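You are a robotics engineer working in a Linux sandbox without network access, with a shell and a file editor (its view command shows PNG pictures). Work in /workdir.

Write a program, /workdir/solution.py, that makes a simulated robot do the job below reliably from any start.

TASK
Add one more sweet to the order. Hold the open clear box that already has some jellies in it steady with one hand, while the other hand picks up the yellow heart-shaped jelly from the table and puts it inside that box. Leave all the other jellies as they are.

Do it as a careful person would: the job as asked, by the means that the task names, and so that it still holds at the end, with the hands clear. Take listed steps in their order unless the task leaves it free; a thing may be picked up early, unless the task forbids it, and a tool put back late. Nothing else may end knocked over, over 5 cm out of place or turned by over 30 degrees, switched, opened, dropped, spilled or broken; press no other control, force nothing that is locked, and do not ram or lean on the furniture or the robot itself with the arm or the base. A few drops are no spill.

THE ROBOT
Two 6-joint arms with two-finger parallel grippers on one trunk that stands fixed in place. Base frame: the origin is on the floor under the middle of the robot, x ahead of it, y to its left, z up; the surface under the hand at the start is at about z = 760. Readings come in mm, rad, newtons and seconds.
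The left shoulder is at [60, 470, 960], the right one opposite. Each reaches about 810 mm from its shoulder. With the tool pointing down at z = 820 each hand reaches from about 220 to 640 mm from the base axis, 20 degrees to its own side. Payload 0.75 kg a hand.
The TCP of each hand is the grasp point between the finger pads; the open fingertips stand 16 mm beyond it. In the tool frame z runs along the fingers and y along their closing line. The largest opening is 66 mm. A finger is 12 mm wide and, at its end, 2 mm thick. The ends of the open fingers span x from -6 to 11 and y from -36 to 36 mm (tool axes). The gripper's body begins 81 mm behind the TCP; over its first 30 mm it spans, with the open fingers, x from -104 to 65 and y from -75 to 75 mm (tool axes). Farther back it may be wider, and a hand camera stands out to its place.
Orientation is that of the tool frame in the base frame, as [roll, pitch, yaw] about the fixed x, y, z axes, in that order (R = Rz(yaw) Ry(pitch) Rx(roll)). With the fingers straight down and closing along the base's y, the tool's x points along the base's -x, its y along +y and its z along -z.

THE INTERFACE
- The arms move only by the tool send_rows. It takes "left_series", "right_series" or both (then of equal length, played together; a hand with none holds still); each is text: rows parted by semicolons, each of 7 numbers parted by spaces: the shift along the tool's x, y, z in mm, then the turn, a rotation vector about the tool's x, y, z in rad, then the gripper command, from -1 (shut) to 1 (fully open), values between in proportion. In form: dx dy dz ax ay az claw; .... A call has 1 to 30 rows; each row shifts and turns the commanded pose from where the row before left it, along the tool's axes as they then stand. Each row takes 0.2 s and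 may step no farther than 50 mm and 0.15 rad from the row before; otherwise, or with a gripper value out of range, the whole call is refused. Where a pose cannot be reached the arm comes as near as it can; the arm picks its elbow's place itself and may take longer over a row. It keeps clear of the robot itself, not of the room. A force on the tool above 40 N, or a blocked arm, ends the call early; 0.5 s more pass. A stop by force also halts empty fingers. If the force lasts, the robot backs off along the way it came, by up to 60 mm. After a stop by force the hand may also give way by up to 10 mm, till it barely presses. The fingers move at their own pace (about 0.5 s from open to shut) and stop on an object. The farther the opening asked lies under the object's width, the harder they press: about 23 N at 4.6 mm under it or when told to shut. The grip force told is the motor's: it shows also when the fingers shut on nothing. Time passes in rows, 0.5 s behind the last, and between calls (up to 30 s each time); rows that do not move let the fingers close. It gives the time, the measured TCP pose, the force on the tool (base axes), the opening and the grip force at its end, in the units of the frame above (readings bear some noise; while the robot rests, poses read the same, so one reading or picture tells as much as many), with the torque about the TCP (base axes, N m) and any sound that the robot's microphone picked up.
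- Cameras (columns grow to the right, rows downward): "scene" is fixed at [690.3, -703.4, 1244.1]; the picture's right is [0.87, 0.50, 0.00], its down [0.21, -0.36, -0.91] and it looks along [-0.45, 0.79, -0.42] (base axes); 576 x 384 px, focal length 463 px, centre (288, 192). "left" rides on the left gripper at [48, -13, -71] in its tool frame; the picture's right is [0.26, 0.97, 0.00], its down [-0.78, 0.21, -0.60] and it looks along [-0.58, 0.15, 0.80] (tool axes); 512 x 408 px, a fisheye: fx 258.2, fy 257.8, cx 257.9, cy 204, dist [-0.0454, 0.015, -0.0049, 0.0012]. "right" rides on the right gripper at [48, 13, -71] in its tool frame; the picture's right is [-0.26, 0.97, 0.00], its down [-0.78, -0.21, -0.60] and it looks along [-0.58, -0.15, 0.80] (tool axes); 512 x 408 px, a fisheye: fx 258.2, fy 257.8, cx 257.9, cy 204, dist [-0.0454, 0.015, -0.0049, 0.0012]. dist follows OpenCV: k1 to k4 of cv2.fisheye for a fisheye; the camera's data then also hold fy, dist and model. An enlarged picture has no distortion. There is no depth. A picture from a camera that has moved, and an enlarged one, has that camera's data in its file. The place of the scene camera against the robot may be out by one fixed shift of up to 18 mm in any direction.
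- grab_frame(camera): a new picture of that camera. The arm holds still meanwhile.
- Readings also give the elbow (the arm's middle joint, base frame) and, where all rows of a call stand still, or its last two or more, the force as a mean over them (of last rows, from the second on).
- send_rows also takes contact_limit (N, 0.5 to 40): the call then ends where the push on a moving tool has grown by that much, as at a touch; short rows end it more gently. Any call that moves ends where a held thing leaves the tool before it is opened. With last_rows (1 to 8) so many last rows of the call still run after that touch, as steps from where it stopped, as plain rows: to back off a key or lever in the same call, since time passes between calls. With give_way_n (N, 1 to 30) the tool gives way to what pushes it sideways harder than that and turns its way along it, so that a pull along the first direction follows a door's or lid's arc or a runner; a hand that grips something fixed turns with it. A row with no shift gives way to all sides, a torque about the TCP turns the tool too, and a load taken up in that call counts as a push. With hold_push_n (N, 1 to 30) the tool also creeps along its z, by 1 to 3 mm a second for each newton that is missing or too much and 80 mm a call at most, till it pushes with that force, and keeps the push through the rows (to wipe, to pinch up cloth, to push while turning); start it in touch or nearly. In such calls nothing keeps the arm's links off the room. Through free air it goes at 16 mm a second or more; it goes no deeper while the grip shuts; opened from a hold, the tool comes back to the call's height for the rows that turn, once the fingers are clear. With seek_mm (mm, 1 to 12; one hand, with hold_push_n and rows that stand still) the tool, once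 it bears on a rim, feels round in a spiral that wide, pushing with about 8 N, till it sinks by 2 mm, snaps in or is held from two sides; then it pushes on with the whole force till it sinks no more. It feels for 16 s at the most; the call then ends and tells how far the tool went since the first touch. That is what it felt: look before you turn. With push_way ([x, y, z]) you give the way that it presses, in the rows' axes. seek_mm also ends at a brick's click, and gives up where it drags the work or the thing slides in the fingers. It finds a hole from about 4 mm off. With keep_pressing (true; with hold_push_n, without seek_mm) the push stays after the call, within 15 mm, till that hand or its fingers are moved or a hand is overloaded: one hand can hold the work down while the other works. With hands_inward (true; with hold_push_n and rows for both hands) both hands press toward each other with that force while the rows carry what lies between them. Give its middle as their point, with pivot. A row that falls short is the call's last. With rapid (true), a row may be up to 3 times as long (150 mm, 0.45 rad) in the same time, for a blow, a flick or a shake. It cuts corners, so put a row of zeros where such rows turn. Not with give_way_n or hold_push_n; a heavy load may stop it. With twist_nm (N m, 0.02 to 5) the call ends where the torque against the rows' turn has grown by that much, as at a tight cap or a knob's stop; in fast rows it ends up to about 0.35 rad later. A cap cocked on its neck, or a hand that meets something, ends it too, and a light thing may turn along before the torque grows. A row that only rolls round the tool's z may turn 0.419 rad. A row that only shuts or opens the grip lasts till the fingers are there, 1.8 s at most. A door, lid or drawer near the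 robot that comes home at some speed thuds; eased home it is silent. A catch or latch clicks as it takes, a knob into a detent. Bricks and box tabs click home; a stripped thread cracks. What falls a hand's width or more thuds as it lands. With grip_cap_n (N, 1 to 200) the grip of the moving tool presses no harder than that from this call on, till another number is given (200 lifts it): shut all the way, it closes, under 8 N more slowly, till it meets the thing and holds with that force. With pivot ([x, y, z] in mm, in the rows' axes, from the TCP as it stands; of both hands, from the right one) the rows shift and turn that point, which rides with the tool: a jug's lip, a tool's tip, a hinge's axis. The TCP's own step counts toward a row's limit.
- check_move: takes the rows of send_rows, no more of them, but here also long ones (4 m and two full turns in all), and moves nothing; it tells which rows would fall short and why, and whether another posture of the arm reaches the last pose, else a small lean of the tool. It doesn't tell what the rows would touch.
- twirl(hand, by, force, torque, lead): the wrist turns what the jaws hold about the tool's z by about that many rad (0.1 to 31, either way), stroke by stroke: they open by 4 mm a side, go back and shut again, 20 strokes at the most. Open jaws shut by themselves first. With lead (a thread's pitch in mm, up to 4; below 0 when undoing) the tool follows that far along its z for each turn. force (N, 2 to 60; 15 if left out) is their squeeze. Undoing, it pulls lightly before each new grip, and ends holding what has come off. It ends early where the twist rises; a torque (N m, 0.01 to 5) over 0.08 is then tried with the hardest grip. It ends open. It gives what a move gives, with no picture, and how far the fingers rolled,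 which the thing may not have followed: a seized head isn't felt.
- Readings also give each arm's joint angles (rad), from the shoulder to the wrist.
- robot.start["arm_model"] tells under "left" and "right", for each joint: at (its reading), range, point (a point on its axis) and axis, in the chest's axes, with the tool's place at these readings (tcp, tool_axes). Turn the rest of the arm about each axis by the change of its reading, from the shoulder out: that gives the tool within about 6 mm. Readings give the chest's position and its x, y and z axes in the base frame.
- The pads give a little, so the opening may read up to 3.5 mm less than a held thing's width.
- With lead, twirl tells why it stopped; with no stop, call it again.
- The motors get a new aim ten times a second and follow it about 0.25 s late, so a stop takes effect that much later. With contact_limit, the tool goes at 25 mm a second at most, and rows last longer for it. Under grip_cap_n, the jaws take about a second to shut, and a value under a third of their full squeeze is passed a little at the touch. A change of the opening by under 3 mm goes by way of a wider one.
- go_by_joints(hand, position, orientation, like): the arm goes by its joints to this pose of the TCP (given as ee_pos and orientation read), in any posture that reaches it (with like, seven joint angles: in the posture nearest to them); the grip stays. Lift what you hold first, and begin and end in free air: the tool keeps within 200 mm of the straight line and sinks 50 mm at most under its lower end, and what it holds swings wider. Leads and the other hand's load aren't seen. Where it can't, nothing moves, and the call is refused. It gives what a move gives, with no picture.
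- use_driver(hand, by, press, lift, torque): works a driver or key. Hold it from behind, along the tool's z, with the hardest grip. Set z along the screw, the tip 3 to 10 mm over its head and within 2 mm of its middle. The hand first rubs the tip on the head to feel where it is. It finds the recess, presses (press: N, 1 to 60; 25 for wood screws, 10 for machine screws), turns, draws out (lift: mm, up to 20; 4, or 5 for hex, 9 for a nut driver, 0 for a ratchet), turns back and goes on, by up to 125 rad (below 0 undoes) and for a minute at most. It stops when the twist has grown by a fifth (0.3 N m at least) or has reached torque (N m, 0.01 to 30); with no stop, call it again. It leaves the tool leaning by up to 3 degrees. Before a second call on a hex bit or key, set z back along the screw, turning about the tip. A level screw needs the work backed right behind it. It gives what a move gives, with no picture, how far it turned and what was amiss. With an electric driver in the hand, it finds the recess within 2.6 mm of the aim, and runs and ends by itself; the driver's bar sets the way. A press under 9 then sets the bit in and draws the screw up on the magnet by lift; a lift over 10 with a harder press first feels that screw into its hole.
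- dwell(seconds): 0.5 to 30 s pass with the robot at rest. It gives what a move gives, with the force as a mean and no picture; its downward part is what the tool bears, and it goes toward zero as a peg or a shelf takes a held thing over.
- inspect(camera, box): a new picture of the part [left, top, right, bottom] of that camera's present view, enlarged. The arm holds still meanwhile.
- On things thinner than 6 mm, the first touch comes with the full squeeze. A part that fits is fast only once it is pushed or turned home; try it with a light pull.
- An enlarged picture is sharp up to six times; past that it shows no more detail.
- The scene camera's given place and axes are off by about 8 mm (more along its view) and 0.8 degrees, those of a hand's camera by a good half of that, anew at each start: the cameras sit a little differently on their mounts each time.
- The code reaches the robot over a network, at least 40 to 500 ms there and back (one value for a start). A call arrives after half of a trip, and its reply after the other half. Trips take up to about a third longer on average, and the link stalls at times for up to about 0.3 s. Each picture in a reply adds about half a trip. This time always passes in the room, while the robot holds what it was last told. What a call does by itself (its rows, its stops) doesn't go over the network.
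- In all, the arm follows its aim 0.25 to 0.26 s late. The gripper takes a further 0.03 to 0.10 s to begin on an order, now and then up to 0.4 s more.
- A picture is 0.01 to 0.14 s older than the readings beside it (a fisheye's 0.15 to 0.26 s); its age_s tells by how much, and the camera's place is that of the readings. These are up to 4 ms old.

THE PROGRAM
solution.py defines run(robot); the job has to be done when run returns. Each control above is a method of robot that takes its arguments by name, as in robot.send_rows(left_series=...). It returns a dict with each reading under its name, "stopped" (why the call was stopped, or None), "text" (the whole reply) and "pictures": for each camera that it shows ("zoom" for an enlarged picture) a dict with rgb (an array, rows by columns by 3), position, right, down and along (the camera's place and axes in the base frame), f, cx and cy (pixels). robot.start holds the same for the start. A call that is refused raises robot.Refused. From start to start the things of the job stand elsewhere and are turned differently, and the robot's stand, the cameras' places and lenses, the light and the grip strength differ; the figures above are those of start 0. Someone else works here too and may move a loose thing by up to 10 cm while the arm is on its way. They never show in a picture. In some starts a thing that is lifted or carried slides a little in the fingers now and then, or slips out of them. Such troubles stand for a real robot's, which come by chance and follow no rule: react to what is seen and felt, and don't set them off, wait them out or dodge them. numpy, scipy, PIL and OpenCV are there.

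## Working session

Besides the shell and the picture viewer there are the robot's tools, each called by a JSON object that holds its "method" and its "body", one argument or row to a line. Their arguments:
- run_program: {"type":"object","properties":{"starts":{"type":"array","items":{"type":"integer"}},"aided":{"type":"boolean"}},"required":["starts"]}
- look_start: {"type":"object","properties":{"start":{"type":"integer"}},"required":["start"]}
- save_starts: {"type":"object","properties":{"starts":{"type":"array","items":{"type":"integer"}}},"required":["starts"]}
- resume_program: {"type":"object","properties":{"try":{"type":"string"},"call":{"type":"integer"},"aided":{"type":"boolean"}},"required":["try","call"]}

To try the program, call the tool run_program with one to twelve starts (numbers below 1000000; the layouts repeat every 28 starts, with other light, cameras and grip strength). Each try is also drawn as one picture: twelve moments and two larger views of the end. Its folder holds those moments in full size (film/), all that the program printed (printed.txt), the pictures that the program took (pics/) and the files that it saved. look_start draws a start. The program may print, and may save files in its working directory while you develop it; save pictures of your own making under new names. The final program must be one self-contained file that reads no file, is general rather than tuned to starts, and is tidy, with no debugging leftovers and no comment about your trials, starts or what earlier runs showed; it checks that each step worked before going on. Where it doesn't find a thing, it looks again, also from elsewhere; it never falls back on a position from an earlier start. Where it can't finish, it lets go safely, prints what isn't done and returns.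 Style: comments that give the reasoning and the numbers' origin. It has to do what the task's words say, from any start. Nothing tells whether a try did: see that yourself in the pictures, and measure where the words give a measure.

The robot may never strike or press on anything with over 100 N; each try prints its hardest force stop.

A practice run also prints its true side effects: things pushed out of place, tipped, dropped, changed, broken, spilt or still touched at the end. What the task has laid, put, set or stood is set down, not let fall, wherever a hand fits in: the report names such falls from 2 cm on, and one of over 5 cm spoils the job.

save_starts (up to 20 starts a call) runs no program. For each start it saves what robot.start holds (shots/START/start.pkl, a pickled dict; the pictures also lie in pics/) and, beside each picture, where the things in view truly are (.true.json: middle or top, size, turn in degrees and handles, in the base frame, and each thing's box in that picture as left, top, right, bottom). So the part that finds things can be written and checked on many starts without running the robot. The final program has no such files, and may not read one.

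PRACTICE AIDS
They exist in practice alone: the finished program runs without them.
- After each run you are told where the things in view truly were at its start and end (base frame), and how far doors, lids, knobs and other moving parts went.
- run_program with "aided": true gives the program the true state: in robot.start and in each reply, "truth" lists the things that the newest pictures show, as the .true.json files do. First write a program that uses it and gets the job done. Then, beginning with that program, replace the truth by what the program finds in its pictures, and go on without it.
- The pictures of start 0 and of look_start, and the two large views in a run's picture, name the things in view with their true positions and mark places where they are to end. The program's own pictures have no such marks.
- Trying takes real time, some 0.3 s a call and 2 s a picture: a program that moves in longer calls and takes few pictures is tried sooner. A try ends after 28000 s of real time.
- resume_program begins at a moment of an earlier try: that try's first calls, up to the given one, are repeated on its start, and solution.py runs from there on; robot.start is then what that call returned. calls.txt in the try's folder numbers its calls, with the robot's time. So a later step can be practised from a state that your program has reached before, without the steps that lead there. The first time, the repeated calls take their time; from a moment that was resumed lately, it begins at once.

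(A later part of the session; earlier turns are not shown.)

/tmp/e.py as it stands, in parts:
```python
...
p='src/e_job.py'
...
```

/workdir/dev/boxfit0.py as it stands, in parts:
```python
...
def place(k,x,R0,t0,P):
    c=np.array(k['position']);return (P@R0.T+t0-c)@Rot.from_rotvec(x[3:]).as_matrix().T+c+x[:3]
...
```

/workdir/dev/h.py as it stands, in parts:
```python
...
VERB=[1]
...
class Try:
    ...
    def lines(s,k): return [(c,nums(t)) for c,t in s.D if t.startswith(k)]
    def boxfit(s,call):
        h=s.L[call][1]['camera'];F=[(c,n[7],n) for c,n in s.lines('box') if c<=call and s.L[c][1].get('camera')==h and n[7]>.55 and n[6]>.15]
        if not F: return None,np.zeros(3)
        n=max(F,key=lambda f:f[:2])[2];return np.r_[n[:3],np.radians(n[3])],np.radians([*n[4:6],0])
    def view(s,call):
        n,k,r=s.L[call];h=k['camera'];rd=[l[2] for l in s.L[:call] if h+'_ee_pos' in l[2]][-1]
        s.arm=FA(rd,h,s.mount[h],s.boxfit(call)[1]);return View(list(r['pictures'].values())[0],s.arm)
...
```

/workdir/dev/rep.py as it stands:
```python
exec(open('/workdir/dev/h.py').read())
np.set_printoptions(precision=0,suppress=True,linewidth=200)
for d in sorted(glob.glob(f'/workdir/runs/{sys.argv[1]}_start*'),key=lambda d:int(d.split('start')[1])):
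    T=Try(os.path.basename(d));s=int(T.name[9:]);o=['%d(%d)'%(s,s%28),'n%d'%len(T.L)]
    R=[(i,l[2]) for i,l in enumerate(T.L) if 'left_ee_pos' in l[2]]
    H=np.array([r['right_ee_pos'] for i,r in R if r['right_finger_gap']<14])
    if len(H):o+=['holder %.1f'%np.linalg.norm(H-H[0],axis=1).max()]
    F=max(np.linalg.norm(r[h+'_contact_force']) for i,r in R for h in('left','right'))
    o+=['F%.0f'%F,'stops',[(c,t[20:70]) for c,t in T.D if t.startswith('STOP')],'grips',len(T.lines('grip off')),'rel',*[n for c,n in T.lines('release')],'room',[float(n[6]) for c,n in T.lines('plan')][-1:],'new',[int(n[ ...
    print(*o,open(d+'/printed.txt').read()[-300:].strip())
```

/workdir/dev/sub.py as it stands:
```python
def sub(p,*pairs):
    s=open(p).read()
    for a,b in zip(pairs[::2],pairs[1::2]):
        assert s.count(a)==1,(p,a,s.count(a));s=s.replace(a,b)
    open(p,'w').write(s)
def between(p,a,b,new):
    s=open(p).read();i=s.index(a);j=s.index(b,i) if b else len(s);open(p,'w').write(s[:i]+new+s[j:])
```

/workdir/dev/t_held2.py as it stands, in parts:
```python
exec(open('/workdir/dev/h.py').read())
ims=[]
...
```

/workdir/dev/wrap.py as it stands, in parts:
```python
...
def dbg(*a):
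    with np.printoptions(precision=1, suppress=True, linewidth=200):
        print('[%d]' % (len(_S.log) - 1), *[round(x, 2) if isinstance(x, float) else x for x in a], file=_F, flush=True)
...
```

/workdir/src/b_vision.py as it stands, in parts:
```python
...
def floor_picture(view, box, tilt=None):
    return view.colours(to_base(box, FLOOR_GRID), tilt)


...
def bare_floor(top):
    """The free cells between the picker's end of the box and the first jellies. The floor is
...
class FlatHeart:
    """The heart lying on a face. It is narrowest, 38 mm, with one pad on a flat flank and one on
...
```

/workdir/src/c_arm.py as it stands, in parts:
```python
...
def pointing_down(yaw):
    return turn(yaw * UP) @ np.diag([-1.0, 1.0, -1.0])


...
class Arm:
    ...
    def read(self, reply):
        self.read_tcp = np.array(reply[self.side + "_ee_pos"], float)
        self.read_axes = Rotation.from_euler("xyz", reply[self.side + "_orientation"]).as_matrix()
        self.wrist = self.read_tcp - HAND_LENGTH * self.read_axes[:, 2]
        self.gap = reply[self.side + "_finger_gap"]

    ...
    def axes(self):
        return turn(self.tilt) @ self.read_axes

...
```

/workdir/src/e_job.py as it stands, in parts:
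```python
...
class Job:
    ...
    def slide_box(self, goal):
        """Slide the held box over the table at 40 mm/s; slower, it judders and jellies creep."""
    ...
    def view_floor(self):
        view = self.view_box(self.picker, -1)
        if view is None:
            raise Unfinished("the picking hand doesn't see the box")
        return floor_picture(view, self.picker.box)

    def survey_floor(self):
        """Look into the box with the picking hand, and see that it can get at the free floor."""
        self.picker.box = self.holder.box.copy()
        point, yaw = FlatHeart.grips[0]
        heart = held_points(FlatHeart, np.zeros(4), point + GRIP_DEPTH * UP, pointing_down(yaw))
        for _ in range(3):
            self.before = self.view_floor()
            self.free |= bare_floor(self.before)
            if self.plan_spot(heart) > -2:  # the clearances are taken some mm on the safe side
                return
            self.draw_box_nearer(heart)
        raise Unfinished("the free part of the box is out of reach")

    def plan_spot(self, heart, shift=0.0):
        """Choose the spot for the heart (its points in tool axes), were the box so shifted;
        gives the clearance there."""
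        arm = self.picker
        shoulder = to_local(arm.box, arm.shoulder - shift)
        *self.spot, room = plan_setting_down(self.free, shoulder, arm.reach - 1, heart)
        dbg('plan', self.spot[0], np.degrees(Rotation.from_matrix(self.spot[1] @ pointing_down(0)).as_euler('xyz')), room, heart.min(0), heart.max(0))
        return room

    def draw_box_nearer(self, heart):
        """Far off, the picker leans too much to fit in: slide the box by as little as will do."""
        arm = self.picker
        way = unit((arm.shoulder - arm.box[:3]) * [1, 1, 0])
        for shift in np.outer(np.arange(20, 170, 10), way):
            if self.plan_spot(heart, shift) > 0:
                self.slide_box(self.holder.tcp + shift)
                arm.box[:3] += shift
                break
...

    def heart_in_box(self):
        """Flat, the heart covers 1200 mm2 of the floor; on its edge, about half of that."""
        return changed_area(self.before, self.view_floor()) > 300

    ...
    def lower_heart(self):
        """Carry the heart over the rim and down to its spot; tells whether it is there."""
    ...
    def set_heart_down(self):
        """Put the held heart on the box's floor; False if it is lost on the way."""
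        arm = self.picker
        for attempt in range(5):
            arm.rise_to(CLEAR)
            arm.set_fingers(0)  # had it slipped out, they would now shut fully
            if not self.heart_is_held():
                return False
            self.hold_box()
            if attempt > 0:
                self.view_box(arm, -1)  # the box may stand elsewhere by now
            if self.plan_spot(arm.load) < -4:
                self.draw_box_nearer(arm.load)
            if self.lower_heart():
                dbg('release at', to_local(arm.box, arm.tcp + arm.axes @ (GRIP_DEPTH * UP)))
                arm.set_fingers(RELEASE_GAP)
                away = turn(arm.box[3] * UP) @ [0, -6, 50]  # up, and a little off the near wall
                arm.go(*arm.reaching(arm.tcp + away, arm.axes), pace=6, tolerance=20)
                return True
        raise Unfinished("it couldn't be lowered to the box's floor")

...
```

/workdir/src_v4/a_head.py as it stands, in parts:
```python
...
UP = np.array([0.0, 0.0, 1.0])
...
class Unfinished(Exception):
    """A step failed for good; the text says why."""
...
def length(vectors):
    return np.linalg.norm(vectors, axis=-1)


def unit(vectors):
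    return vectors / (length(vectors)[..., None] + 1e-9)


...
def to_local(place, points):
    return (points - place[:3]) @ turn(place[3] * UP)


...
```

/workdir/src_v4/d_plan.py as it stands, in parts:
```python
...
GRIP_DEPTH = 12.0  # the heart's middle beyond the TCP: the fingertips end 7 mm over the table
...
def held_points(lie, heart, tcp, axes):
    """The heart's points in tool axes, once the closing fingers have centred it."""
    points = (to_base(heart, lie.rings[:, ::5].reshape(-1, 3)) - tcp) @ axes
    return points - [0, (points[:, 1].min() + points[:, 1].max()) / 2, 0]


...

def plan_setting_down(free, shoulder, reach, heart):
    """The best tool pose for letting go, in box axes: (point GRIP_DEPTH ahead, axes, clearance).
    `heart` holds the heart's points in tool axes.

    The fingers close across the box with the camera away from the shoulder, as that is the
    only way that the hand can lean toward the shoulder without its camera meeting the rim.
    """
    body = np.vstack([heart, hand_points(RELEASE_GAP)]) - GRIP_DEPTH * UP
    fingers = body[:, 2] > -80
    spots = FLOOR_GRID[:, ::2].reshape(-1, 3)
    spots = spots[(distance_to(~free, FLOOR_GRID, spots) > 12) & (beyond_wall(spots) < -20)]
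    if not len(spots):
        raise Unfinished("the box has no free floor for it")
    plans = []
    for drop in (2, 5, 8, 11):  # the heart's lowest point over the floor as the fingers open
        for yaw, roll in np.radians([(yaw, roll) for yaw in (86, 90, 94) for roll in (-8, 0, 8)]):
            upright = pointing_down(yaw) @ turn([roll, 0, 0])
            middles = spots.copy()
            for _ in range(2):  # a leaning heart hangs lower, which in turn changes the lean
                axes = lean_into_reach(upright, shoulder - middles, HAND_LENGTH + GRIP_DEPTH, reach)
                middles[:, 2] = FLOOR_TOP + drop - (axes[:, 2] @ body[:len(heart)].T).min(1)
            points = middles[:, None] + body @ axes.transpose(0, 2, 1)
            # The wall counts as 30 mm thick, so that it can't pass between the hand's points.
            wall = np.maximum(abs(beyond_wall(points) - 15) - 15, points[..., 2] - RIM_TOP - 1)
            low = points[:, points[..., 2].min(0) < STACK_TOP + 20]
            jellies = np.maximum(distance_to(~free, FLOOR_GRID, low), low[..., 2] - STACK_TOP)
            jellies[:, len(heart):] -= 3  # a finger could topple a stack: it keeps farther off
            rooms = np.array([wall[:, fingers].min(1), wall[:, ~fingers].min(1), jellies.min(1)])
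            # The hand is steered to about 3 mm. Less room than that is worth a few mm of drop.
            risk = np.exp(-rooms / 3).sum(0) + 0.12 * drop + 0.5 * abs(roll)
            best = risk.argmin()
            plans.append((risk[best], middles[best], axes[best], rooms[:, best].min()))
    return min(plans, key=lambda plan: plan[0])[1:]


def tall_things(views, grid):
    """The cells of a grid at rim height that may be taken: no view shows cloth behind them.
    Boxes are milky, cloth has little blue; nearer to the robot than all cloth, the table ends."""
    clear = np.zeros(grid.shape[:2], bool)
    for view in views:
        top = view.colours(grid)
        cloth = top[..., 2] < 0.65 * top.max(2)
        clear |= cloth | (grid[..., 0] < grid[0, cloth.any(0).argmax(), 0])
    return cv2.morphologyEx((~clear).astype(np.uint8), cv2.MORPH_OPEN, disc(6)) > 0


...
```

```bash
cd /workdir && grep -E 'plan|go right|release' runs/027_start3017/dbg.txt | tail -22 | cut -c1-100; cat > dev/t_shift.py <<'EOF'
exec(open('/workdir/dev/h.py').read())
VERB[0]=0
src=open('src/d_plan.py').read();src=src[src.index('def plan_setting_down'):src.index('def tall_things')]
exec(src.replace('(2, 5, 8, 11)','DROPS'))
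point, yaw = FlatHeart.grips[0]
heart = held_points(FlatHeart, np.zeros(4), point + GRIP_DEPTH * UP, pointing_down(yaw))
for n in ('027_3017','025_217'):
    T=Try(n);cs=[c for c,_ in T.lines('free')][1:3];free=False
    for c in cs:
        v=T.view(c);box,tilt=T.boxfit(c);free=free|bare_floor(floor_picture(v,box,tilt))
    sh=np.array([60,470,960.]);way=unit((sh-box[:3])*[1,1,0]);print(n,box)
    for s in (0,20,30,40,50,60):
        o=[]
        for d in (5,11,15,19,25,35):
            DROPS=(d,);m,ax,room=plan_setting_down(free,to_local(box,sh-s*way),587,heart);o.append('%d:%5.1f(z%2.0f)'%(d,room,m[2]))
        print(s,*o,'lean %.0f'%np.degrees(np.arccos(-ax[2,2])))
EOF
python dev/t_shift.py
```

```text
[3]  go right [ 461.1 -202.8 1069.3] [-0.   0.8 -2.9] reach 572.2 66.0
[5]  go right [ 475.6 -315.9  988.1] [ 2.5  0.5 -2.6] reach 500.6 66.0
[7]  go right [ 475.3 -315.2  922.3] [-0.5  1.5  4.7] reach 472.7 66.0
[9]  go right [ 474.7 -314.6  886.2] [-0.2 -0.3  0.2] reach 460.0 66.0
[11]  go right [ 474.  -314.5  856.1] [ 0.6 -0.3  0.9] reach 452.9 66.0
[20] plan [ 4.  90.  35.9] [10.7 31.9 94.8] -12.92 [-23.4 -19.1   3.1] [15.1 19.1 22. ]
[20] plan [-16.   60.   37.2] [22.2 32.4 95. ] -7.51 [-23.4 -19.1   3.1] [15.1 19.1 22. ]
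[20] plan [12.  60.  35.4] [ 6.2 31.3 89.5] -5.32 [-23.4 -19.1   3.1] [15.1 19.1 22. ]
[20] plan [12.  60.  34.5] [ 4.8 28.5 89.2] -3.05 [-23.4 -19.1   3.1] [15.1 19.1 22. ]
[20] plan [12.  62.  33.4] [ 3.3 25.3 88.9] -2.07 [-23.4 -19.1   3.1] [15.1 19.1 22. ]
[20] plan [12.  62.  29.5] [ 2.1 22.6 88.8] -0.01 [-23.4 -19.1   3.1] [15.1 19.1 22. ]
[20] plan [12.  64.  25.3] [ 0.7 19.5 88.7] 1.23 [-23.4 -19.1   3.1] [15.1 19.1 22. ]
[21]  go right [ 437.5 -254.9  854.3] [ 4.1 -3.6  0.3] reach 446.5 9.0
[23] plan [12.  64.  25.3] [ 0.7 19.5 88.7] 1.23 [-23.4 -19.1   3.1] [15.1 19.1 22. ]
[25] plan [12.  64.  26.1] [ 0.3 21.9 88.5] -0.61 [-23.4 -19.1   3.1] [15.1 19.1 22. ]
[45] plan [12.  64.  26.8] [ 0.3 21.9 88.5] -0.56 [-24.4 -19.1   3.4] [14.1 19.1 22.5]
[53] release at [11.6 64.1 25.2]
[63]  go right [ 472.6 -315.5  854.3] [-3.9  3.9 -0.7] reach 449.2 9.0
[67]  go right [ 469.9 -315.6  920. ] [-1.5 -1.6 -5. ] reach 467.6 46.0
[68]  go right [ 340. -235. 1030.] [ 0.3 -0.6  3.1] reach 455.0 46.0
027_3017 [ 455.  -210.5  759.8    0.9]
0 5:-13.3(z30) 11:-12.9(z36) 15:-13.0(z40) 19:-11.0(z46) 25: -8.6(z52) 35: -4.2(z62) lean 43
20 5: -9.6(z31) 11: -7.5(z37) 15: -6.3(z40) 19: -4.9(z45) 25: -2.7(z50) 35:  1.0(z61) lean 38
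30 5: -7.3(z30) 11: -5.3(z35) 15: -5.0(z39) 19: -4.0(z43) 25: -0.2(z50) 35:  2.4(z60) lean 33
40 5: -4.5(z28) 11: -3.1(z35) 15: -2.8(z39) 19: -2.7(z42) 25: -0.7(z48) 35:  4.4(z59) lean 30
50 5: -3.3(z27) 11: -2.1(z33) 15: -1.1(z37) 19: -0.6(z41) 25:  0.1(z47) 35:  4.2(z58) lean 27
60 5: -1.3(z26) 11: -0.0(z33) 15: -0.1(z36) 19:  0.5(z40) 25:  2.5(z47) 35:  5.0(z57) lean 25
025_217 [ 456.9 -207.9  760.3    0.9]
0 5:-13.2(z29) 11:-10.5(z39) 15:-10.3(z43) 19: -9.4(z47) 25: -8.3(z52) 35: -3.5(z62) lean 43
20 5: -8.3(z31) 11: -6.5(z37) 15: -6.2(z40) 19: -4.8(z44) 25: -1.4(z51) 35:  1.9(z61) lean 36
30 5: -6.7(z30) 11: -4.9(z35) 15: -3.6(z39) 19: -3.3(z43) 25: -0.3(z50) 35:  3.8(z60) lean 33
40 5: -5.1(z29) 11: -2.9(z34) 15: -2.7(z38) 19: -2.3(z42) 25: -0.3(z48) 35:  5.5(z59) lean 30
50 5: -3.0(z27) 11: -2.0(z33) 15: -0.6(z37) 19: -1.5(z41) 25:  0.6(z47) 35:  4.1(z58) lean 27
60 5: -1.2(z26) 11: -0.1(z32) 15:  0.3(z36) 19:  0.8(z40) 25:  2.8(z47) 35:  5.0(z57) lean 25
```

```bash
cd /workdir && cp -r src src_v5 && python - <<'EOF'
exec(open('dev/sub.py').read())
between('src/e_job.py','    def survey_floor(self):','    def heart_in_box','''    def survey_floor(self):
        """Look into the box with the picking hand, and see that it can get at the free floor."""
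        self.picker.box = self.holder.box.copy()
        point, yaw = FlatHeart.grips[0]
        heart = held_points(FlatHeart, np.zeros(4), point + GRIP_DEPTH * UP, pointing_down(yaw))
        for _ in range(5):
            self.before = self.view_floor()
            self.free |= bare_floor(self.before)
            if self.plan_spot(heart) > -4:  # the clearances are taken 6 mm on the safe side
                return
            self.draw_box_nearer()
        raise Unfinished("the free part of the box is out of reach")

    def plan_spot(self, heart):
        """Choose the spot for the heart (its points in tool axes); gives the clearance there."""
        arm = self.picker
        shoulder = to_local(arm.box, arm.shoulder)
        *self.spot, room = plan_setting_down(self.free, shoulder, arm.reach - 1, heart)
        dbg('plan', self.spot[0], np.degrees(Rotation.from_matrix(self.spot[1] @ pointing_down(0)).as_euler('xyz')), room, heart.min(0), heart.max(0))
        return room

    def draw_box_nearer(self):
        """Far off, the picker leans too much to fit in. One step of 45 mm leaves the box within
        the 5 cm that count as its place."""
        arm = self.picker
        shift = 45 * unit((arm.shoulder - arm.box[:3]) * [1, 1, 0])
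        self.slide_box(self.holder.tcp + shift)
        arm.box[:3] += shift

''')
sub('src/e_job.py','''            if self.plan_spot(arm.load) < -4:
                self.draw_box_nearer(arm.load)
            if self.lower_heart():
''','''            if self.plan_spot(arm.load) < -6:
                self.draw_box_nearer()
            elif self.lower_heart():
''')
sub('src/d_plan.py','''            plans.append((risk[best], middles[best], axes[best], rooms[:, best].min()))
''','''            plans.append((risk[best], middles[best], axes[best], rooms[:, best].min()))
            if risk[best] == min(p[0] for p in plans): note = (drop, rooms[:, best])  # DEV
    dbg('rooms', *note)
''')
EOF
sh dev/build.sh
```

```text
(no output)
```

{"method": "run_program", "body": {
  "starts": [245,273,301,329,357,385]
}}

```text
start 245: the program ran to its end; ended at 167 s after 72 calls; force stops 0; side effects: heart jelly was let fall 2 cm into its place; picture: runs/028_start245/film.png
truly, at the start (base frame, mm): order box middle [480.0, -197.0, 808.0], turned 55.0 degrees; heart jelly middle [480.0, 140.0, 769.0]; flower jelly middle [417.0, -216.0, 793.0]; swirl jelly middle [417.0, -216.0, 774.0]; daisy jelly middle [485.0, -146.0, 792.0]; flower jelly middle [457.0, -186.0, 772.0]; shell jelly middle [501.0, -216.0, 794.0]; heart jelly middle [485.0, -146.0, 772.0]; flower jelly middle [577.0, -21.0, 794.0]; star jelly middle [463.0, -246.0, 773.0]; ring jelly middle [577.0, -22.0, 774.0]; rose jelly middle [503.0, -217.0, 773.0]; shell jelly middle [595.0, -74.0, 794.0]; ring jelly middle [507.0, -280.0, 774.0]; dahlia jelly middle [533.0, -174.0, 773.0]; dahlia jelly middle [626.0, 0.0, 795.0]
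truly, at the end (base frame, mm): order box middle [476.0, -195.0, 808.0], turned 56.0 degrees; heart jelly middle [439.0, -151.0, 772.0]; flower jelly middle [414.0, -215.0, 793.0]; swirl jelly middle [414.0, -216.0, 774.0]; shell jelly middle [498.0, -213.0, 794.0]; star jelly middle [461.0, -244.0, 773.0]; flower jelly middle [453.0, -185.0, 772.0]; daisy jelly middle [480.0, -143.0, 792.0]; rose jelly middle [500.0, -214.0, 773.0]; heart jelly middle [480.0, -144.0, 772.0]; ring jelly middle [505.0, -277.0, 774.0]; dahlia jelly middle [529.0, -171.0, 773.0]; daisy jelly middle [545.0, -245.0, 772.0]; barcode sticker middle [588.0, -240.0, 806.0], turned 63.0 degrees; dessert fork middle [475.0, -405.0, 764.0], turned 76.0 degrees; flower jelly middle [575.0, -201.0, 772.0]

start 273: the program ran to its end; ended at 181 s after 70 calls; force stops 1, the hardest at 40 N; side effects: heart jelly was let fall 2 cm into its place; picture: runs/028_start273/film.png
truly, at the start (base frame, mm): order box middle [480.0, -197.0, 808.0], turned 55.0 degrees; heart jelly middle [480.0, 140.0, 769.0]; flower jelly middle [417.0, -216.0, 793.0]; swirl jelly middle [417.0, -216.0, 774.0]; shell jelly middle [501.0, -216.0, 794.0]; star jelly middle [463.0, -246.0, 773.0]; flower jelly middle [457.0, -186.0, 772.0]; daisy jelly middle [485.0, -146.0, 792.0]; ring jelly middle [507.0, -280.0, 774.0]; rose jelly middle [503.0, -217.0, 773.0]; heart jelly middle [485.0, -146.0, 772.0]; flower jelly middle [577.0, -21.0, 794.0]; barcode sticker middle [590.0, -245.0, 806.0], turned 62.0 degrees; dessert fork middle [475.0, -405.0, 764.0], turned 76.0 degrees; daisy jelly middle [547.0, -248.0, 772.0]; ring jelly middle [577.0, -22.0, 774.0]
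truly, at the end (base frame, mm): order box middle [475.0, -197.0, 808.0], turned 56.0 degrees; heart jelly middle [435.0, -154.0, 772.0]; flower jelly middle [413.0, -217.0, 793.0]; swirl jelly middle [413.0, -217.0, 774.0]; shell jelly middle [497.0, -215.0, 794.0]; star jelly middle [460.0, -246.0, 773.0]; flower jelly middle [454.0, -187.0, 772.0]; daisy jelly middle [479.0, -145.0, 792.0]; rose jelly middle [499.0, -216.0, 773.0]; heart jelly middle [479.0, -145.0, 772.0]; ring jelly middle [504.0, -279.0, 774.0]; dahlia jelly middle [528.0, -172.0, 773.0]; daisy jelly middle [544.0, -246.0, 772.0]; barcode sticker middle [587.0, -241.0, 806.0], turned 63.0 degrees; dessert fork middle [475.0, -405.0, 764.0], turned 76.0 degrees; flower jelly middle [574.0, -202.0, 772.0]

start 301: the program ran to its end; ended at 162 s after 70 calls; force stops 0; side effects: none; picture: runs/028_start301/film.png
truly, at the start (base frame, mm): order box middle [480.0, -197.0, 808.0], turned 55.0 degrees; heart jelly middle [480.0, 140.0, 769.0]; flower jelly middle [417.0, -216.0, 793.0]; swirl jelly middle [417.0, -216.0, 774.0]; daisy jelly middle [485.0, -146.0, 792.0]; shell jelly middle [501.0, -216.0, 794.0]; flower jelly middle [457.0, -186.0, 772.0]; star jelly middle [463.0, -246.0, 773.0]; heart jelly middle [485.0, -146.0, 772.0]; rose jelly middle [503.0, -217.0, 773.0]; ring jelly middle [507.0, -280.0, 774.0]; dahlia jelly middle [533.0, -174.0, 773.0]; barcode sticker middle [590.0, -245.0, 806.0], turned 62.0 degrees; daisy jelly middle [547.0, -248.0, 772.0]; flower jelly middle [578.0, -205.0, 772.0]; shell jelly middle [595.0, -74.0, 794.0]
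truly, at the end (base frame, mm): order box middle [471.0, -194.0, 808.0], turned 57.0 degrees; heart jelly middle [436.0, -153.0, 772.0]; flower jelly middle [409.0, -216.0, 793.0]; swirl jelly middle [409.0, -216.0, 774.0]; shell jelly middle [494.0, -212.0, 794.0]; flower jelly middle [448.0, -185.0, 772.0]; star jelly middle [457.0, -244.0, 773.0]; daisy jelly middle [475.0, -143.0, 792.0]; heart jelly middle [475.0, -143.0, 772.0]; rose jelly middle [496.0, -213.0, 773.0]; ring jelly middle [502.0, -276.0, 774.0]; dahlia jelly middle [524.0, -169.0, 773.0]; daisy jelly middle [541.0, -242.0, 772.0]; barcode sticker middle [583.0, -237.0, 806.0], turned 64.0 degrees; flower jelly middle [570.0, -198.0, 772.0]; dessert fork middle [475.0, -405.0, 764.0], turned 76.0 degrees

start 329: the program ran to its end; ended at 171 s after 76 calls; force stops 0; side effects: none; picture: runs/028_start329/film.png
truly, at the start (base frame, mm): order box middle [480.0, -197.0, 808.0], turned 55.0 degrees; heart jelly middle [480.0, 140.0, 769.0]; flower jelly middle [417.0, -216.0, 793.0]; shell jelly middle [501.0, -216.0, 794.0]; swirl jelly middle [417.0, -216.0, 774.0]; star jelly middle [463.0, -246.0, 773.0]; ring jelly middle [507.0, -280.0, 774.0]; flower jelly middle [456.0, -186.0, 772.0]; daisy jelly middle [485.0, -146.0, 792.0]; rose jelly middle [503.0, -217.0, 773.0]; barcode sticker middle [590.0, -245.0, 806.0], turned 62.0 degrees; dessert fork middle [475.0, -405.0, 764.0], turned 76.0 degrees; daisy jelly middle [547.0, -248.0, 772.0]; heart jelly middle [485.0, -146.0, 772.0]; dahlia jelly middle [533.0, -174.0, 773.0]; flower jelly middle [578.0, -205.0, 772.0]
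truly, at the end (base frame, mm): order box middle [473.0, -192.0, 808.0], turned 57.0 degrees; heart jelly middle [434.0, -139.0, 772.0]; flower jelly middle [410.0, -216.0, 793.0]; swirl jelly middle [410.0, -216.0, 774.0]; shell jelly middle [493.0, -213.0, 793.0]; flower jelly middle [447.0, -185.0, 772.0]; star jelly middle [457.0, -244.0, 773.0]; daisy jelly middle [475.0, -142.0, 792.0]; rose jelly middle [496.0, -214.0, 773.0]; heart jelly middle [475.0, -143.0, 772.0]; ring jelly middle [501.0, -277.0, 774.0]; dahlia jelly middle [525.0, -168.0, 773.0]; daisy jelly middle [541.0, -243.0, 772.0]; barcode sticker middle [585.0, -235.0, 806.0], turned 64.0 degrees; dessert fork middle [475.0, -405.0, 764.0], turned 76.0 degrees; flower jelly middle [571.0, -197.0, 772.0]

start 357: the program ran to its end; ended at 168 s after 69 calls; force stops 0; side effects: none; picture: runs/028_start357/film.png
truly, at the start (base frame, mm): order box middle [480.0, -197.0, 808.0], turned 55.0 degrees; heart jelly middle [480.0, 140.0, 769.0]; flower jelly middle [417.0, -216.0, 793.0]; swirl jelly middle [417.0, -216.0, 774.0]; shell jelly middle [501.0, -216.0, 794.0]; daisy jelly middle [485.0, -146.0, 792.0]; flower jelly middle [456.0, -186.0, 772.0]; star jelly middle [463.0, -246.0, 773.0]; heart jelly middle [485.0, -146.0, 772.0]; rose jelly middle [503.0, -217.0, 773.0]; ring jelly middle [507.0, -280.0, 774.0]; dahlia jelly middle [533.0, -174.0, 773.0]; barcode sticker middle [590.0, -245.0, 806.0], turned 62.0 degrees; daisy jelly middle [547.0, -248.0, 772.0]; flower jelly middle [578.0, -205.0, 772.0]; dessert fork middle [475.0, -405.0, 764.0], turned 76.0 degrees
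truly, at the end (base frame, mm): order box middle [473.0, -192.0, 808.0], turned 57.0 degrees; heart jelly middle [437.0, -147.0, 772.0]; flower jelly middle [411.0, -213.0, 793.0]; swirl jelly middle [411.0, -213.0, 774.0]; shell jelly middle [495.0, -211.0, 794.0]; star jelly middle [458.0, -241.0, 773.0]; flower jelly middle [450.0, -182.0, 772.0]; daisy jelly middle [476.0, -141.0, 792.0]; rose jelly middle [497.0, -212.0, 773.0]; heart jelly middle [476.0, -141.0, 772.0]; ring jelly middle [503.0, -274.0, 774.0]; dahlia jelly middle [526.0, -167.0, 773.0]; daisy jelly middle [543.0, -241.0, 772.0]; barcode sticker middle [585.0, -235.0, 806.0], turned 64.0 degrees; flower jelly middle [571.0, -196.0, 772.0]; dessert fork middle [475.0, -405.0, 764.0], turned 76.0 degrees

start 385: the program ran to its end; ended at 162 s after 70 calls; force stops 0; side effects: none; picture: runs/028_start385/film.png
truly, at the start (base frame, mm): order box middle [480.0, -197.0, 808.0], turned 55.0 degrees; heart jelly middle [480.0, 140.0, 769.0]; flower jelly middle [417.0, -216.0, 793.0]; swirl jelly middle [417.0, -216.0, 774.0]; shell jelly middle [501.0, -216.0, 794.0]; flower jelly middle [456.0, -186.0, 772.0]; star jelly middle [463.0, -246.0, 773.0]; daisy jelly middle [485.0, -146.0, 792.0]; rose jelly middle [503.0, -217.0, 773.0]; heart jelly middle [485.0, -146.0, 772.0]; ring jelly middle [507.0, -280.0, 774.0]; dahlia jelly middle [533.0, -174.0, 773.0]; daisy jelly middle [547.0, -248.0, 772.0]; barcode sticker middle [590.0, -245.0, 806.0], turned 62.0 degrees; flower jelly middle [578.0, -205.0, 772.0]; dessert fork middle [475.0, -405.0, 764.0], turned 76.0 degrees
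truly, at the end (base frame, mm): order box middle [473.0, -192.0, 808.0], turned 58.0 degrees; heart jelly middle [437.0, -143.0, 772.0]; flower jelly middle [411.0, -214.0, 793.0]; swirl jelly middle [411.0, -214.0, 774.0]; shell jelly middle [495.0, -210.0, 794.0]; flower jelly middle [449.0, -182.0, 772.0]; star jelly middle [459.0, -242.0, 773.0]; daisy jelly middle [475.0, -141.0, 792.0]; rose jelly middle [497.0, -211.0, 773.0]; heart jelly middle [475.0, -141.0, 772.0]; ring jelly middle [504.0, -274.0, 774.0]; dahlia jelly middle [525.0, -166.0, 773.0]; daisy jelly middle [543.0, -240.0, 772.0]; barcode sticker middle [586.0, -234.0, 806.0], turned 65.0 degrees; flower jelly middle [571.0, -195.0, 772.0]; dessert fork middle [475.0, -405.0, 764.0], turned 76.0 degrees
```

```bash
cd /workdir && python dev/rep.py 028; for s in 245 273 301 329; do grep -E 'rooms|plan|release' runs/028_start$s/dbg.txt | tail -n +3 | cut -c1-58 | tr '\n' ' '; echo; done
```

```text
245(21) n73 holder 48.0 F35 stops [] grips 1 rel [13. 60. 36.] room [-3.59] new [1240] 
273(21) n71 holder 46.0 F35 stops [(56, '4 (left hand): the force on the tool passed its li')] grips 1 rel [12. 59. 40.] room [-3.34] new [1264] 
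301(21) n71 holder 52.0 F34 stops [] grips 1 rel [11. 58. 37.] room [-1.41] new [1292] 
329(21) n77 holder 88.0 F35 stops [] grips 1 rel [15. 66. 23.] room [2.05] new [1288] 
357(21) n70 holder 51.8 F36 stops [] grips 1 rel [12. 60. 34.] room [-1.98] new [1392] 
385(21) n71 holder 53.0 F33 stops [] grips 1 rel [12. 61. 35.] room [-1.15] new [1340] 
[25] rooms 11 [-3.6  0.7 -2.5] [25] plan [12.  60.  34.6] [ 2.  30.  88.4] -3.6 [-23.4 -1 [45] rooms 11 [-3.6  0.7 -1.3] [45] plan [12.  60.  34.6] [ 2.  30.  88.4] -3.59 [-24.5 - [56] release at [13.2 59.9 36.3] 
[25] rooms 11 [-3.5 -0.3 -2.2] [25] plan [12.  60.  34.7] [ 3.5 29.6 88.8] -3.46 [-23.4 - [45] rooms 11 [-3.3  1.5 -1.6] [45] plan [12.  60.  36.4] [ 3.5 29.7 88.8] -3.34 [-25.  - [54] release at [11.5 58.8 39.6] 
[26] rooms 11 [-1.4  1.6 -1.7] [26] plan [12.  60.  33.9] [ 3.5 26.7 88.9] -1.73 [-23.4 - [46] rooms 11 [-1.4  1.6 -0.9] [46] plan [12.  60.  33.8] [ 3.5 26.7 88.9] -1.41 [-24.4 - [55] release at [11.2 58.2 36.9] 
[27] rooms 11 [-4.3 -1.2 -2.2] [27] plan [12.  60.  34.9] [ 3.8 30.6 88.8] -4.33 [-23.4 - [32] rooms 2 [2.  3.6 3.1] [32] plan [16.  66.  20.6] [-1.3 15.1 88.8] 1.99 [-23.4 -1 [53] rooms 2 [2.  4.4 3.1] [53] plan [16.  66.  21.6] [-1.3 15.1 88.8] 2.05 [-23.7 -1 [61] release at [15.3 65.8 23.3] 
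```

```bash
cd /workdir && cp src_v5/e_job.py src/e_job.py && python - <<'EOF'
exec(open('dev/sub.py').read())
between('src/e_job.py','    def draw_box_nearer(self, heart):','    def heart_in_box','''    def draw_box_nearer(self, heart):
        """Far off, the picker leans too much to get down to the floor. So slide the box toward
        it, as far as each 12 mm of way still gain 1 mm of clearance."""
        arm = self.picker
        shifts = np.outer(np.arange(15, 170, 15), unit((arm.shoulder - arm.box[:3]) * [1, 1, 0]))
        best = max(shifts, key=lambda shift: self.plan_spot(heart, shift) - length(shift) / 12)
        self.slide_box(self.holder.tcp + best)
        arm.box[:3] += best
        self.plan_spot(heart)

''')
EOF
cat > dev/t_shift2.py <<'EOF'
exec(open('/workdir/dev/h.py').read())
VERB[0]=0
import time
from multiprocessing import Pool
cv2.setNumThreads(1)
point, yaw = FlatHeart.grips[0]
heart = held_points(FlatHeart, np.zeros(4), point + GRIP_DEPTH * UP, pointing_down(yaw))
def job(n):
    T=Try(n);free=False;cs={}
    for c,_ in T.lines('free')[1:]: cs.setdefault(T.L[c][1]['camera'],c)
    for c in cs.values():
        v=T.view(c);box,tilt=T.boxfit(c);free=free|bare_floor(floor_picture(v,box,tilt))
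    sh=np.array([60,470,960.]);way=unit((sh-box[:3])*[1,1,0]);S=np.arange(15,170,15);t=time.process_time()
    R=[plan_setting_down(free,to_local(box,sh-s*way),587,heart) for s in S];r=np.array([x[2] for x in R]);k=(r-S/12).argmax()
    return n,r,S[k],R[k][0],round(time.process_time()-t)
with Pool(8) as P:
    for o in P.map(job,['027_3017','025_217','026_1001']+['028_%d'%s for s in (245,273,301,329,357,385)]): print(*o)
EOF
OMP_NUM_THREADS=1 python dev/t_shift2.py
```

```text
027_3017 [-8.6 -5.3 -3.2 -0.   2.1  2.5  3.8  4.5  4.3  4.3  4.3] 75 [12.  64.  24.9] 9
025_217 [-7.  -4.9 -1.8 -0.1  1.4  3.7  4.   4.8  4.3  4.3  4.3] 90 [20.  66.  19.7] 10
026_1001 [-7.1 -5.  -2.  -0.3  1.2  3.6  4.1  4.7  4.4  4.4  4.4] 90 [16.  66.  19.9] 10
028_245 [-8.1 -4.7 -2.7 -0.5  1.9  2.6  3.5  4.1  4.   4.   4. ] 75 [12.  66.  24.4] 9
028_273 [-8.4 -5.  -3.  -0.9  1.5  2.8  3.7  4.4  4.   4.   4. ] 90 [16.  68.  19.7] 9
028_301 [-8.4 -5.  -3.1  0.   1.4  3.2  4.5  4.1  4.   4.   4. ] 105 [24. 68. 18.] 10
028_329 [-7.4 -5.3 -2.2 -0.6  1.   3.2  4.3  4.9  4.4  4.4  4.4] 90 [20.  66.  19.8] 10
028_357 [-8.3 -4.9 -2.9 -0.8  1.6  3.2  4.4  4.3  4.   4.   4. ] 90 [16.  66.  19.8] 10
028_385 [-8.4 -5.  -3.1  0.   1.4  3.2  4.5  4.1  4.   4.   4. ] 105 [24. 68. 18.] 9
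```

```bash
cd /workdir && python - <<'EOF'
exec(open('dev/sub.py').read())
between('src/e_job.py','    def draw_box_nearer(self, heart):','    def heart_in_box','''    def draw_box_nearer(self, heart):
        """Far off, the picker leans too much to get down to the floor: slide the box toward it,
        by as little as gives a millimetre of clearance."""
        arm = self.picker
        way = unit((arm.shoulder - arm.box[:3]) * [1, 1, 0])
        shift = way * max(range(15, 170, 15),
                          key=lambda far: min(self.plan_spot(heart, far * way), 1) - far / 50)
        self.slide_box(self.holder.tcp + shift)
        arm.box[:3] += shift
        self.plan_spot(heart)

''')
EOF
sh dev/build.sh
```

```text
(no output)
```

{"method": "run_program", "body": {
  "starts": [413,441,469,420,423,430,446,442]
}}

```text
start 413: the program ran to its end; ended at 164 s after 69 calls; force stops 0; side effects: none; picture: runs/029_start413/film.png
truly, at the start (base frame, mm): order box middle [480.0, -197.0, 808.0], turned 55.0 degrees; heart jelly middle [480.0, 140.0, 769.0]; flower jelly middle [417.0, -216.0, 793.0]; swirl jelly middle [417.0, -216.0, 774.0]; daisy jelly middle [485.0, -146.0, 792.0]; flower jelly middle [456.0, -186.0, 772.0]; shell jelly middle [501.0, -216.0, 794.0]; star jelly middle [463.0, -246.0, 773.0]; heart jelly middle [485.0, -146.0, 772.0]; rose jelly middle [503.0, -217.0, 773.0]; dahlia jelly middle [533.0, -174.0, 773.0]; flower jelly middle [577.0, -21.0, 794.0]; ring jelly middle [507.0, -280.0, 774.0]; ring jelly middle [577.0, -22.0, 774.0]; daisy jelly middle [547.0, -248.0, 772.0]; barcode sticker middle [590.0, -245.0, 806.0], turned 62.0 degrees
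truly, at the end (base frame, mm): order box middle [471.0, -194.0, 808.0], turned 57.0 degrees; heart jelly middle [431.0, -141.0, 772.0]; flower jelly middle [410.0, -216.0, 793.0]; swirl jelly middle [410.0, -216.0, 774.0]; shell jelly middle [494.0, -212.0, 794.0]; flower jelly middle [448.0, -184.0, 772.0]; star jelly middle [457.0, -244.0, 773.0]; daisy jelly middle [474.0, -143.0, 792.0]; rose jelly middle [496.0, -213.0, 773.0]; heart jelly middle [474.0, -143.0, 772.0]; ring jelly middle [502.0, -277.0, 774.0]; dahlia jelly middle [524.0, -169.0, 773.0]; daisy jelly middle [541.0, -243.0, 772.0]; barcode sticker middle [584.0, -236.0, 806.0], turned 65.0 degrees; flower jelly middle [570.0, -198.0, 772.0]; dessert fork middle [475.0, -405.0, 764.0], turned 76.0 degrees

start 441: the program ran to its end; ended at 189 s after 68 calls; force stops 0; side effects: none; picture: runs/029_start441/film.png
truly, at the start (base frame, mm): order box middle [480.0, -197.0, 808.0], turned 55.0 degrees; heart jelly middle [480.0, 140.0, 769.0]; flower jelly middle [417.0, -216.0, 793.0]; swirl jelly middle [417.0, -216.0, 774.0]; shell jelly middle [501.0, -216.0, 794.0]; star jelly middle [463.0, -246.0, 773.0]; flower jelly middle [456.0, -186.0, 772.0]; daisy jelly middle [485.0, -146.0, 792.0]; rose jelly middle [503.0, -217.0, 773.0]; heart jelly middle [485.0, -146.0, 772.0]; ring jelly middle [507.0, -280.0, 774.0]; dahlia jelly middle [533.0, -174.0, 773.0]; barcode sticker middle [590.0, -245.0, 806.0], turned 62.0 degrees; daisy jelly middle [547.0, -248.0, 772.0]; flower jelly middle [577.0, -21.0, 794.0]; dessert fork middle [475.0, -405.0, 764.0], turned 76.0 degrees
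truly, at the end (base frame, mm): order box middle [473.0, -192.0, 808.0], turned 57.0 degrees; heart jelly middle [432.0, -140.0, 772.0]; flower jelly middle [411.0, -213.0, 793.0]; swirl jelly middle [411.0, -213.0, 774.0]; shell jelly middle [495.0, -210.0, 794.0]; star jelly middle [458.0, -242.0, 773.0]; flower jelly middle [449.0, -182.0, 772.0]; daisy jelly middle [476.0, -140.0, 792.0]; rose jelly middle [497.0, -211.0, 773.0]; heart jelly middle [476.0, -141.0, 772.0]; ring jelly middle [503.0, -274.0, 774.0]; dahlia jelly middle [526.0, -167.0, 773.0]; daisy jelly middle [542.0, -241.0, 772.0]; barcode sticker middle [585.0, -235.0, 806.0], turned 64.0 degrees; flower jelly middle [571.0, -196.0, 772.0]; dessert fork middle [475.0, -405.0, 764.0], turned 76.0 degrees

start 469: the program ran to its end; ended at 172 s after 69 calls; force stops 0; side effects: none; picture: runs/029_start469/film.png
truly, at the start (base frame, mm): order box middle [480.0, -197.0, 808.0], turned 55.0 degrees; heart jelly middle [480.0, 140.0, 769.0]; flower jelly middle [417.0, -216.0, 793.0]; shell jelly middle [501.0, -216.0, 794.0]; star jelly middle [463.0, -246.0, 773.0]; swirl jelly middle [417.0, -216.0, 774.0]; ring jelly middle [507.0, -280.0, 774.0]; flower jelly middle [456.0, -186.0, 772.0]; rose jelly middle [503.0, -217.0, 773.0]; barcode sticker middle [590.0, -245.0, 806.0], turned 62.0 degrees; daisy jelly middle [485.0, -146.0, 792.0]; dessert fork middle [475.0, -405.0, 764.0], turned 76.0 degrees; daisy jelly middle [547.0, -248.0, 772.0]; heart jelly middle [485.0, -146.0, 772.0]; dahlia jelly middle [533.0, -174.0, 773.0]; flower jelly middle [578.0, -205.0, 772.0]
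truly, at the end (base frame, mm): order box middle [475.0, -192.0, 808.0], turned 57.0 degrees; heart jelly middle [433.0, -138.0, 772.0]; flower jelly middle [412.0, -212.0, 793.0]; swirl jelly middle [413.0, -213.0, 774.0]; shell jelly middle [497.0, -210.0, 794.0]; star jelly middle [460.0, -241.0, 773.0]; flower jelly middle [451.0, -181.0, 772.0]; daisy jelly middle [478.0, -140.0, 792.0]; rose jelly middle [499.0, -211.0, 773.0]; heart jelly middle [478.0, -140.0, 772.0]; ring jelly middle [504.0, -274.0, 774.0]; dahlia jelly middle [527.0, -167.0, 773.0]; daisy jelly middle [544.0, -241.0, 772.0]; barcode sticker middle [587.0, -235.0, 806.0], turned 64.0 degrees; dessert fork middle [475.0, -405.0, 764.0], turned 76.0 degrees; flower jelly middle [573.0, -196.0, 772.0]

start 420: the program ran to its end; ended at 180 s after 78 calls; force stops 0; side effects: none; picture: runs/029_start420/film.png
truly, at the start (base frame, mm): order box middle [430.0, -147.0, 808.0], turned 55.0 degrees; heart jelly middle [428.0, 112.0, 769.0]; flower jelly middle [367.0, -166.0, 793.0]; swirl jelly middle [367.0, -166.0, 774.0]; shell jelly middle [451.0, -166.0, 794.0]; flower jelly middle [527.0, 29.0, 794.0]; daisy jelly middle [435.0, -96.0, 792.0]; flower jelly middle [406.0, -136.0, 772.0]; star jelly middle [413.0, -196.0, 773.0]; ring jelly middle [527.0, 28.0, 774.0]; order box lid middle [619.0, 24.0, 870.0], turned 118.0 degrees; rose jelly middle [453.0, -167.0, 773.0]; heart jelly middle [435.0, -96.0, 772.0]; ring jelly middle [457.0, -230.0, 774.0]; shell jelly middle [545.0, -25.0, 794.0]; box lid middle [621.0, 19.0, 858.0], turned 116.0 degrees
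truly, at the end (base frame, mm): order box middle [430.0, -147.0, 808.0], turned 55.0 degrees; heart jelly middle [383.0, -112.0, 772.0]; flower jelly middle [366.0, -168.0, 793.0]; swirl jelly middle [366.0, -168.0, 774.0]; shell jelly middle [450.0, -168.0, 794.0]; star jelly middle [411.0, -200.0, 773.0]; flower jelly middle [405.0, -140.0, 772.0]; ring jelly middle [454.0, -234.0, 774.0]; daisy jelly middle [435.0, -96.0, 792.0]; rose jelly middle [453.0, -169.0, 773.0]; barcode sticker middle [540.0, -195.0, 806.0], turned 62.0 degrees; daisy jelly middle [496.0, -202.0, 772.0]; heart jelly middle [435.0, -97.0, 772.0]; dessert fork middle [425.0, -355.0, 764.0], turned 76.0 degrees; dahlia jelly middle [483.0, -125.0, 773.0]; flower jelly middle [528.0, -156.0, 772.0]

start 423: the program ran to its end; ended at 142 s after 60 calls; force stops 0; side effects: none; picture: runs/029_start423/film.png
truly, at the start (base frame, mm): order box middle [430.0, -47.0, 808.0], turned 55.0 degrees; heart jelly middle [343.0, 167.0, 769.0]; flower jelly middle [367.0, -66.0, 793.0]; swirl jelly middle [367.0, -66.0, 774.0]; shell jelly middle [451.0, -66.0, 794.0]; star jelly middle [413.0, -96.0, 773.0]; flower jelly middle [406.0, -36.0, 772.0]; daisy jelly middle [435.0, 4.0, 792.0]; rose jelly middle [453.0, -67.0, 773.0]; ring jelly middle [457.0, -130.0, 774.0]; heart jelly middle [435.0, 4.0, 772.0]; barcode sticker middle [540.0, -95.0, 806.0], turned 62.0 degrees; daisy jelly middle [497.0, -98.0, 772.0]; dahlia jelly middle [483.0, -24.0, 773.0]; flower jelly middle [528.0, -55.0, 772.0]; dessert fork middle [425.0, -255.0, 764.0], turned 76.0 degrees
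truly, at the end (base frame, mm): order box middle [430.0, -46.0, 808.0], turned 55.0 degrees; heart jelly middle [386.0, 30.0, 772.0]; dessert fork middle [425.0, -255.0, 764.0], turned 76.0 degrees; flower jelly middle [367.0, -64.0, 793.0]; star jelly middle [414.0, -95.0, 773.0]; ring jelly middle [457.0, -129.0, 774.0]; swirl jelly middle [367.0, -65.0, 774.0]; shell jelly middle [452.0, -65.0, 794.0]; crumpled tissue middle [508.0, -322.0, 772.0]; flower jelly middle [527.0, 129.0, 794.0]; rose jelly middle [453.0, -66.0, 773.0]; daisy jelly middle [498.0, -97.0, 772.0]; barcode sticker middle [541.0, -93.0, 806.0], turned 62.0 degrees; flower jelly middle [407.0, -35.0, 772.0]; order box lid middle [619.0, 124.0, 870.0], turned 118.0 degrees; ring jelly middle [527.0, 128.0, 774.0]

start 430: the program ran to its end; ended at 164 s after 60 calls; force stops 0; side effects: none; picture: runs/029_start430/film.png
truly, at the start (base frame, mm): order box middle [430.0, -147.0, 808.0], turned 55.0 degrees; heart jelly middle [397.0, 137.0, 769.0]; flower jelly middle [367.0, -166.0, 793.0]; shell jelly middle [451.0, -166.0, 794.0]; swirl jelly middle [367.0, -166.0, 774.0]; star jelly middle [413.0, -196.0, 773.0]; ring jelly middle [457.0, -230.0, 774.0]; flower jelly middle [406.0, -136.0, 772.0]; daisy jelly middle [435.0, -96.0, 792.0]; rose jelly middle [453.0, -167.0, 773.0]; barcode sticker middle [540.0, -195.0, 806.0], turned 62.0 degrees; daisy jelly middle [497.0, -198.0, 772.0]; heart jelly middle [435.0, -96.0, 772.0]; dessert fork middle [425.0, -355.0, 764.0], turned 76.0 degrees; dahlia jelly middle [483.0, -124.0, 773.0]; flower jelly middle [528.0, -155.0, 772.0]
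truly, at the end (base frame, mm): order box middle [430.0, -148.0, 808.0], turned 54.0 degrees; heart jelly middle [380.0, -107.0, 772.0]; flower jelly middle [367.0, -166.0, 793.0]; swirl jelly middle [367.0, -167.0, 774.0]; star jelly middle [413.0, -197.0, 773.0]; shell jelly middle [451.0, -167.0, 794.0]; ring jelly middle [456.0, -231.0, 774.0]; flower jelly middle [406.0, -137.0, 772.0]; rose jelly middle [453.0, -168.0, 773.0]; daisy jelly middle [435.0, -97.0, 792.0]; dessert fork middle [425.0, -355.0, 764.0], turned 76.0 degrees; barcode sticker middle [540.0, -196.0, 806.0], turned 62.0 degrees; daisy jelly middle [497.0, -199.0, 772.0]; heart jelly middle [435.0, -97.0, 772.0]; dahlia jelly middle [483.0, -125.0, 773.0]; flower jelly middle [528.0, -156.0, 772.0]

start 446: the program ran to its end; ended at 152 s after 61 calls; force stops 0; side effects: none; picture: runs/029_start446/film.png
truly, at the start (base frame, mm): order box middle [480.0, -47.0, 808.0], turned 55.0 degrees; heart jelly middle [386.0, 186.0, 769.0]; flower jelly middle [417.0, -66.0, 793.0]; daisy jelly middle [485.0, 4.0, 792.0]; heart jelly middle [485.0, 4.0, 772.0]; swirl jelly middle [417.0, -66.0, 774.0]; flower jelly middle [577.0, 129.0, 794.0]; flower jelly middle [456.0, -36.0, 772.0]; ring jelly middle [577.0, 128.0, 774.0]; star jelly middle [463.0, -96.0, 773.0]; shell jelly middle [595.0, 75.0, 794.0]; shell jelly middle [501.0, -66.0, 794.0]; dahlia jelly middle [533.0, -24.0, 773.0]; order box lid middle [669.0, 124.0, 870.0], turned 118.0 degrees; dahlia jelly middle [626.0, 149.0, 795.0]; ring jelly middle [595.0, 75.0, 774.0]
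truly, at the end (base frame, mm): order box middle [480.0, -48.0, 808.0], turned 55.0 degrees; heart jelly middle [434.0, 13.0, 772.0]; flower jelly middle [417.0, -66.0, 793.0]; dessert fork middle [475.0, -255.0, 764.0], turned 76.0 degrees; star jelly middle [464.0, -97.0, 773.0]; swirl jelly middle [417.0, -67.0, 774.0]; ring jelly middle [507.0, -131.0, 774.0]; shell jelly middle [502.0, -67.0, 794.0]; flower jelly middle [457.0, -37.0, 772.0]; rose jelly middle [504.0, -68.0, 773.0]; crumpled tissue middle [558.0, -322.0, 772.0]; flower jelly middle [577.0, 129.0, 794.0]; daisy jelly middle [548.0, -99.0, 772.0]; daisy jelly middle [485.0, 4.0, 792.0]; barcode sticker middle [591.0, -95.0, 806.0], turned 62.0 degrees; ring jelly middle [577.0, 128.0, 774.0]

start 442: the program ran to its end; ended at 146 s after 60 calls; force stops 1, the hardest at 40 N; side effects: none; picture: runs/029_start442/film.png
truly, at the start (base frame, mm): order box middle [430.0, -147.0, 808.0], turned 55.0 degrees; heart jelly middle [379.0, 134.0, 769.0]; flower jelly middle [367.0, -166.0, 793.0]; swirl jelly middle [367.0, -166.0, 774.0]; daisy jelly middle [435.0, -96.0, 792.0]; shell jelly middle [451.0, -166.0, 794.0]; flower jelly middle [406.0, -136.0, 772.0]; star jelly middle [413.0, -196.0, 773.0]; heart jelly middle [435.0, -96.0, 772.0]; rose jelly middle [453.0, -167.0, 773.0]; ring jelly middle [457.0, -230.0, 774.0]; dahlia jelly middle [483.0, -124.0, 773.0]; daisy jelly middle [497.0, -198.0, 772.0]; flower jelly middle [527.0, 29.0, 794.0]; barcode sticker middle [540.0, -195.0, 806.0], turned 62.0 degrees; flower jelly middle [528.0, -155.0, 772.0]
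truly, at the end (base frame, mm): order box middle [431.0, -146.0, 808.0], turned 55.0 degrees; heart jelly middle [381.0, -106.0, 772.0]; flower jelly middle [367.0, -165.0, 793.0]; swirl jelly middle [368.0, -165.0, 774.0]; star jelly middle [414.0, -195.0, 773.0]; shell jelly middle [452.0, -165.0, 794.0]; ring jelly middle [457.0, -230.0, 774.0]; flower jelly middle [407.0, -135.0, 772.0]; rose jelly middle [454.0, -166.0, 773.0]; daisy jelly middle [436.0, -95.0, 792.0]; dessert fork middle [425.0, -355.0, 764.0], turned 76.0 degrees; daisy jelly middle [498.0, -198.0, 772.0]; barcode sticker middle [541.0, -194.0, 806.0], turned 62.0 degrees; heart jelly middle [436.0, -95.0, 772.0]; dahlia jelly middle [484.0, -123.0, 773.0]; flower jelly middle [529.0, -154.0, 772.0]
```

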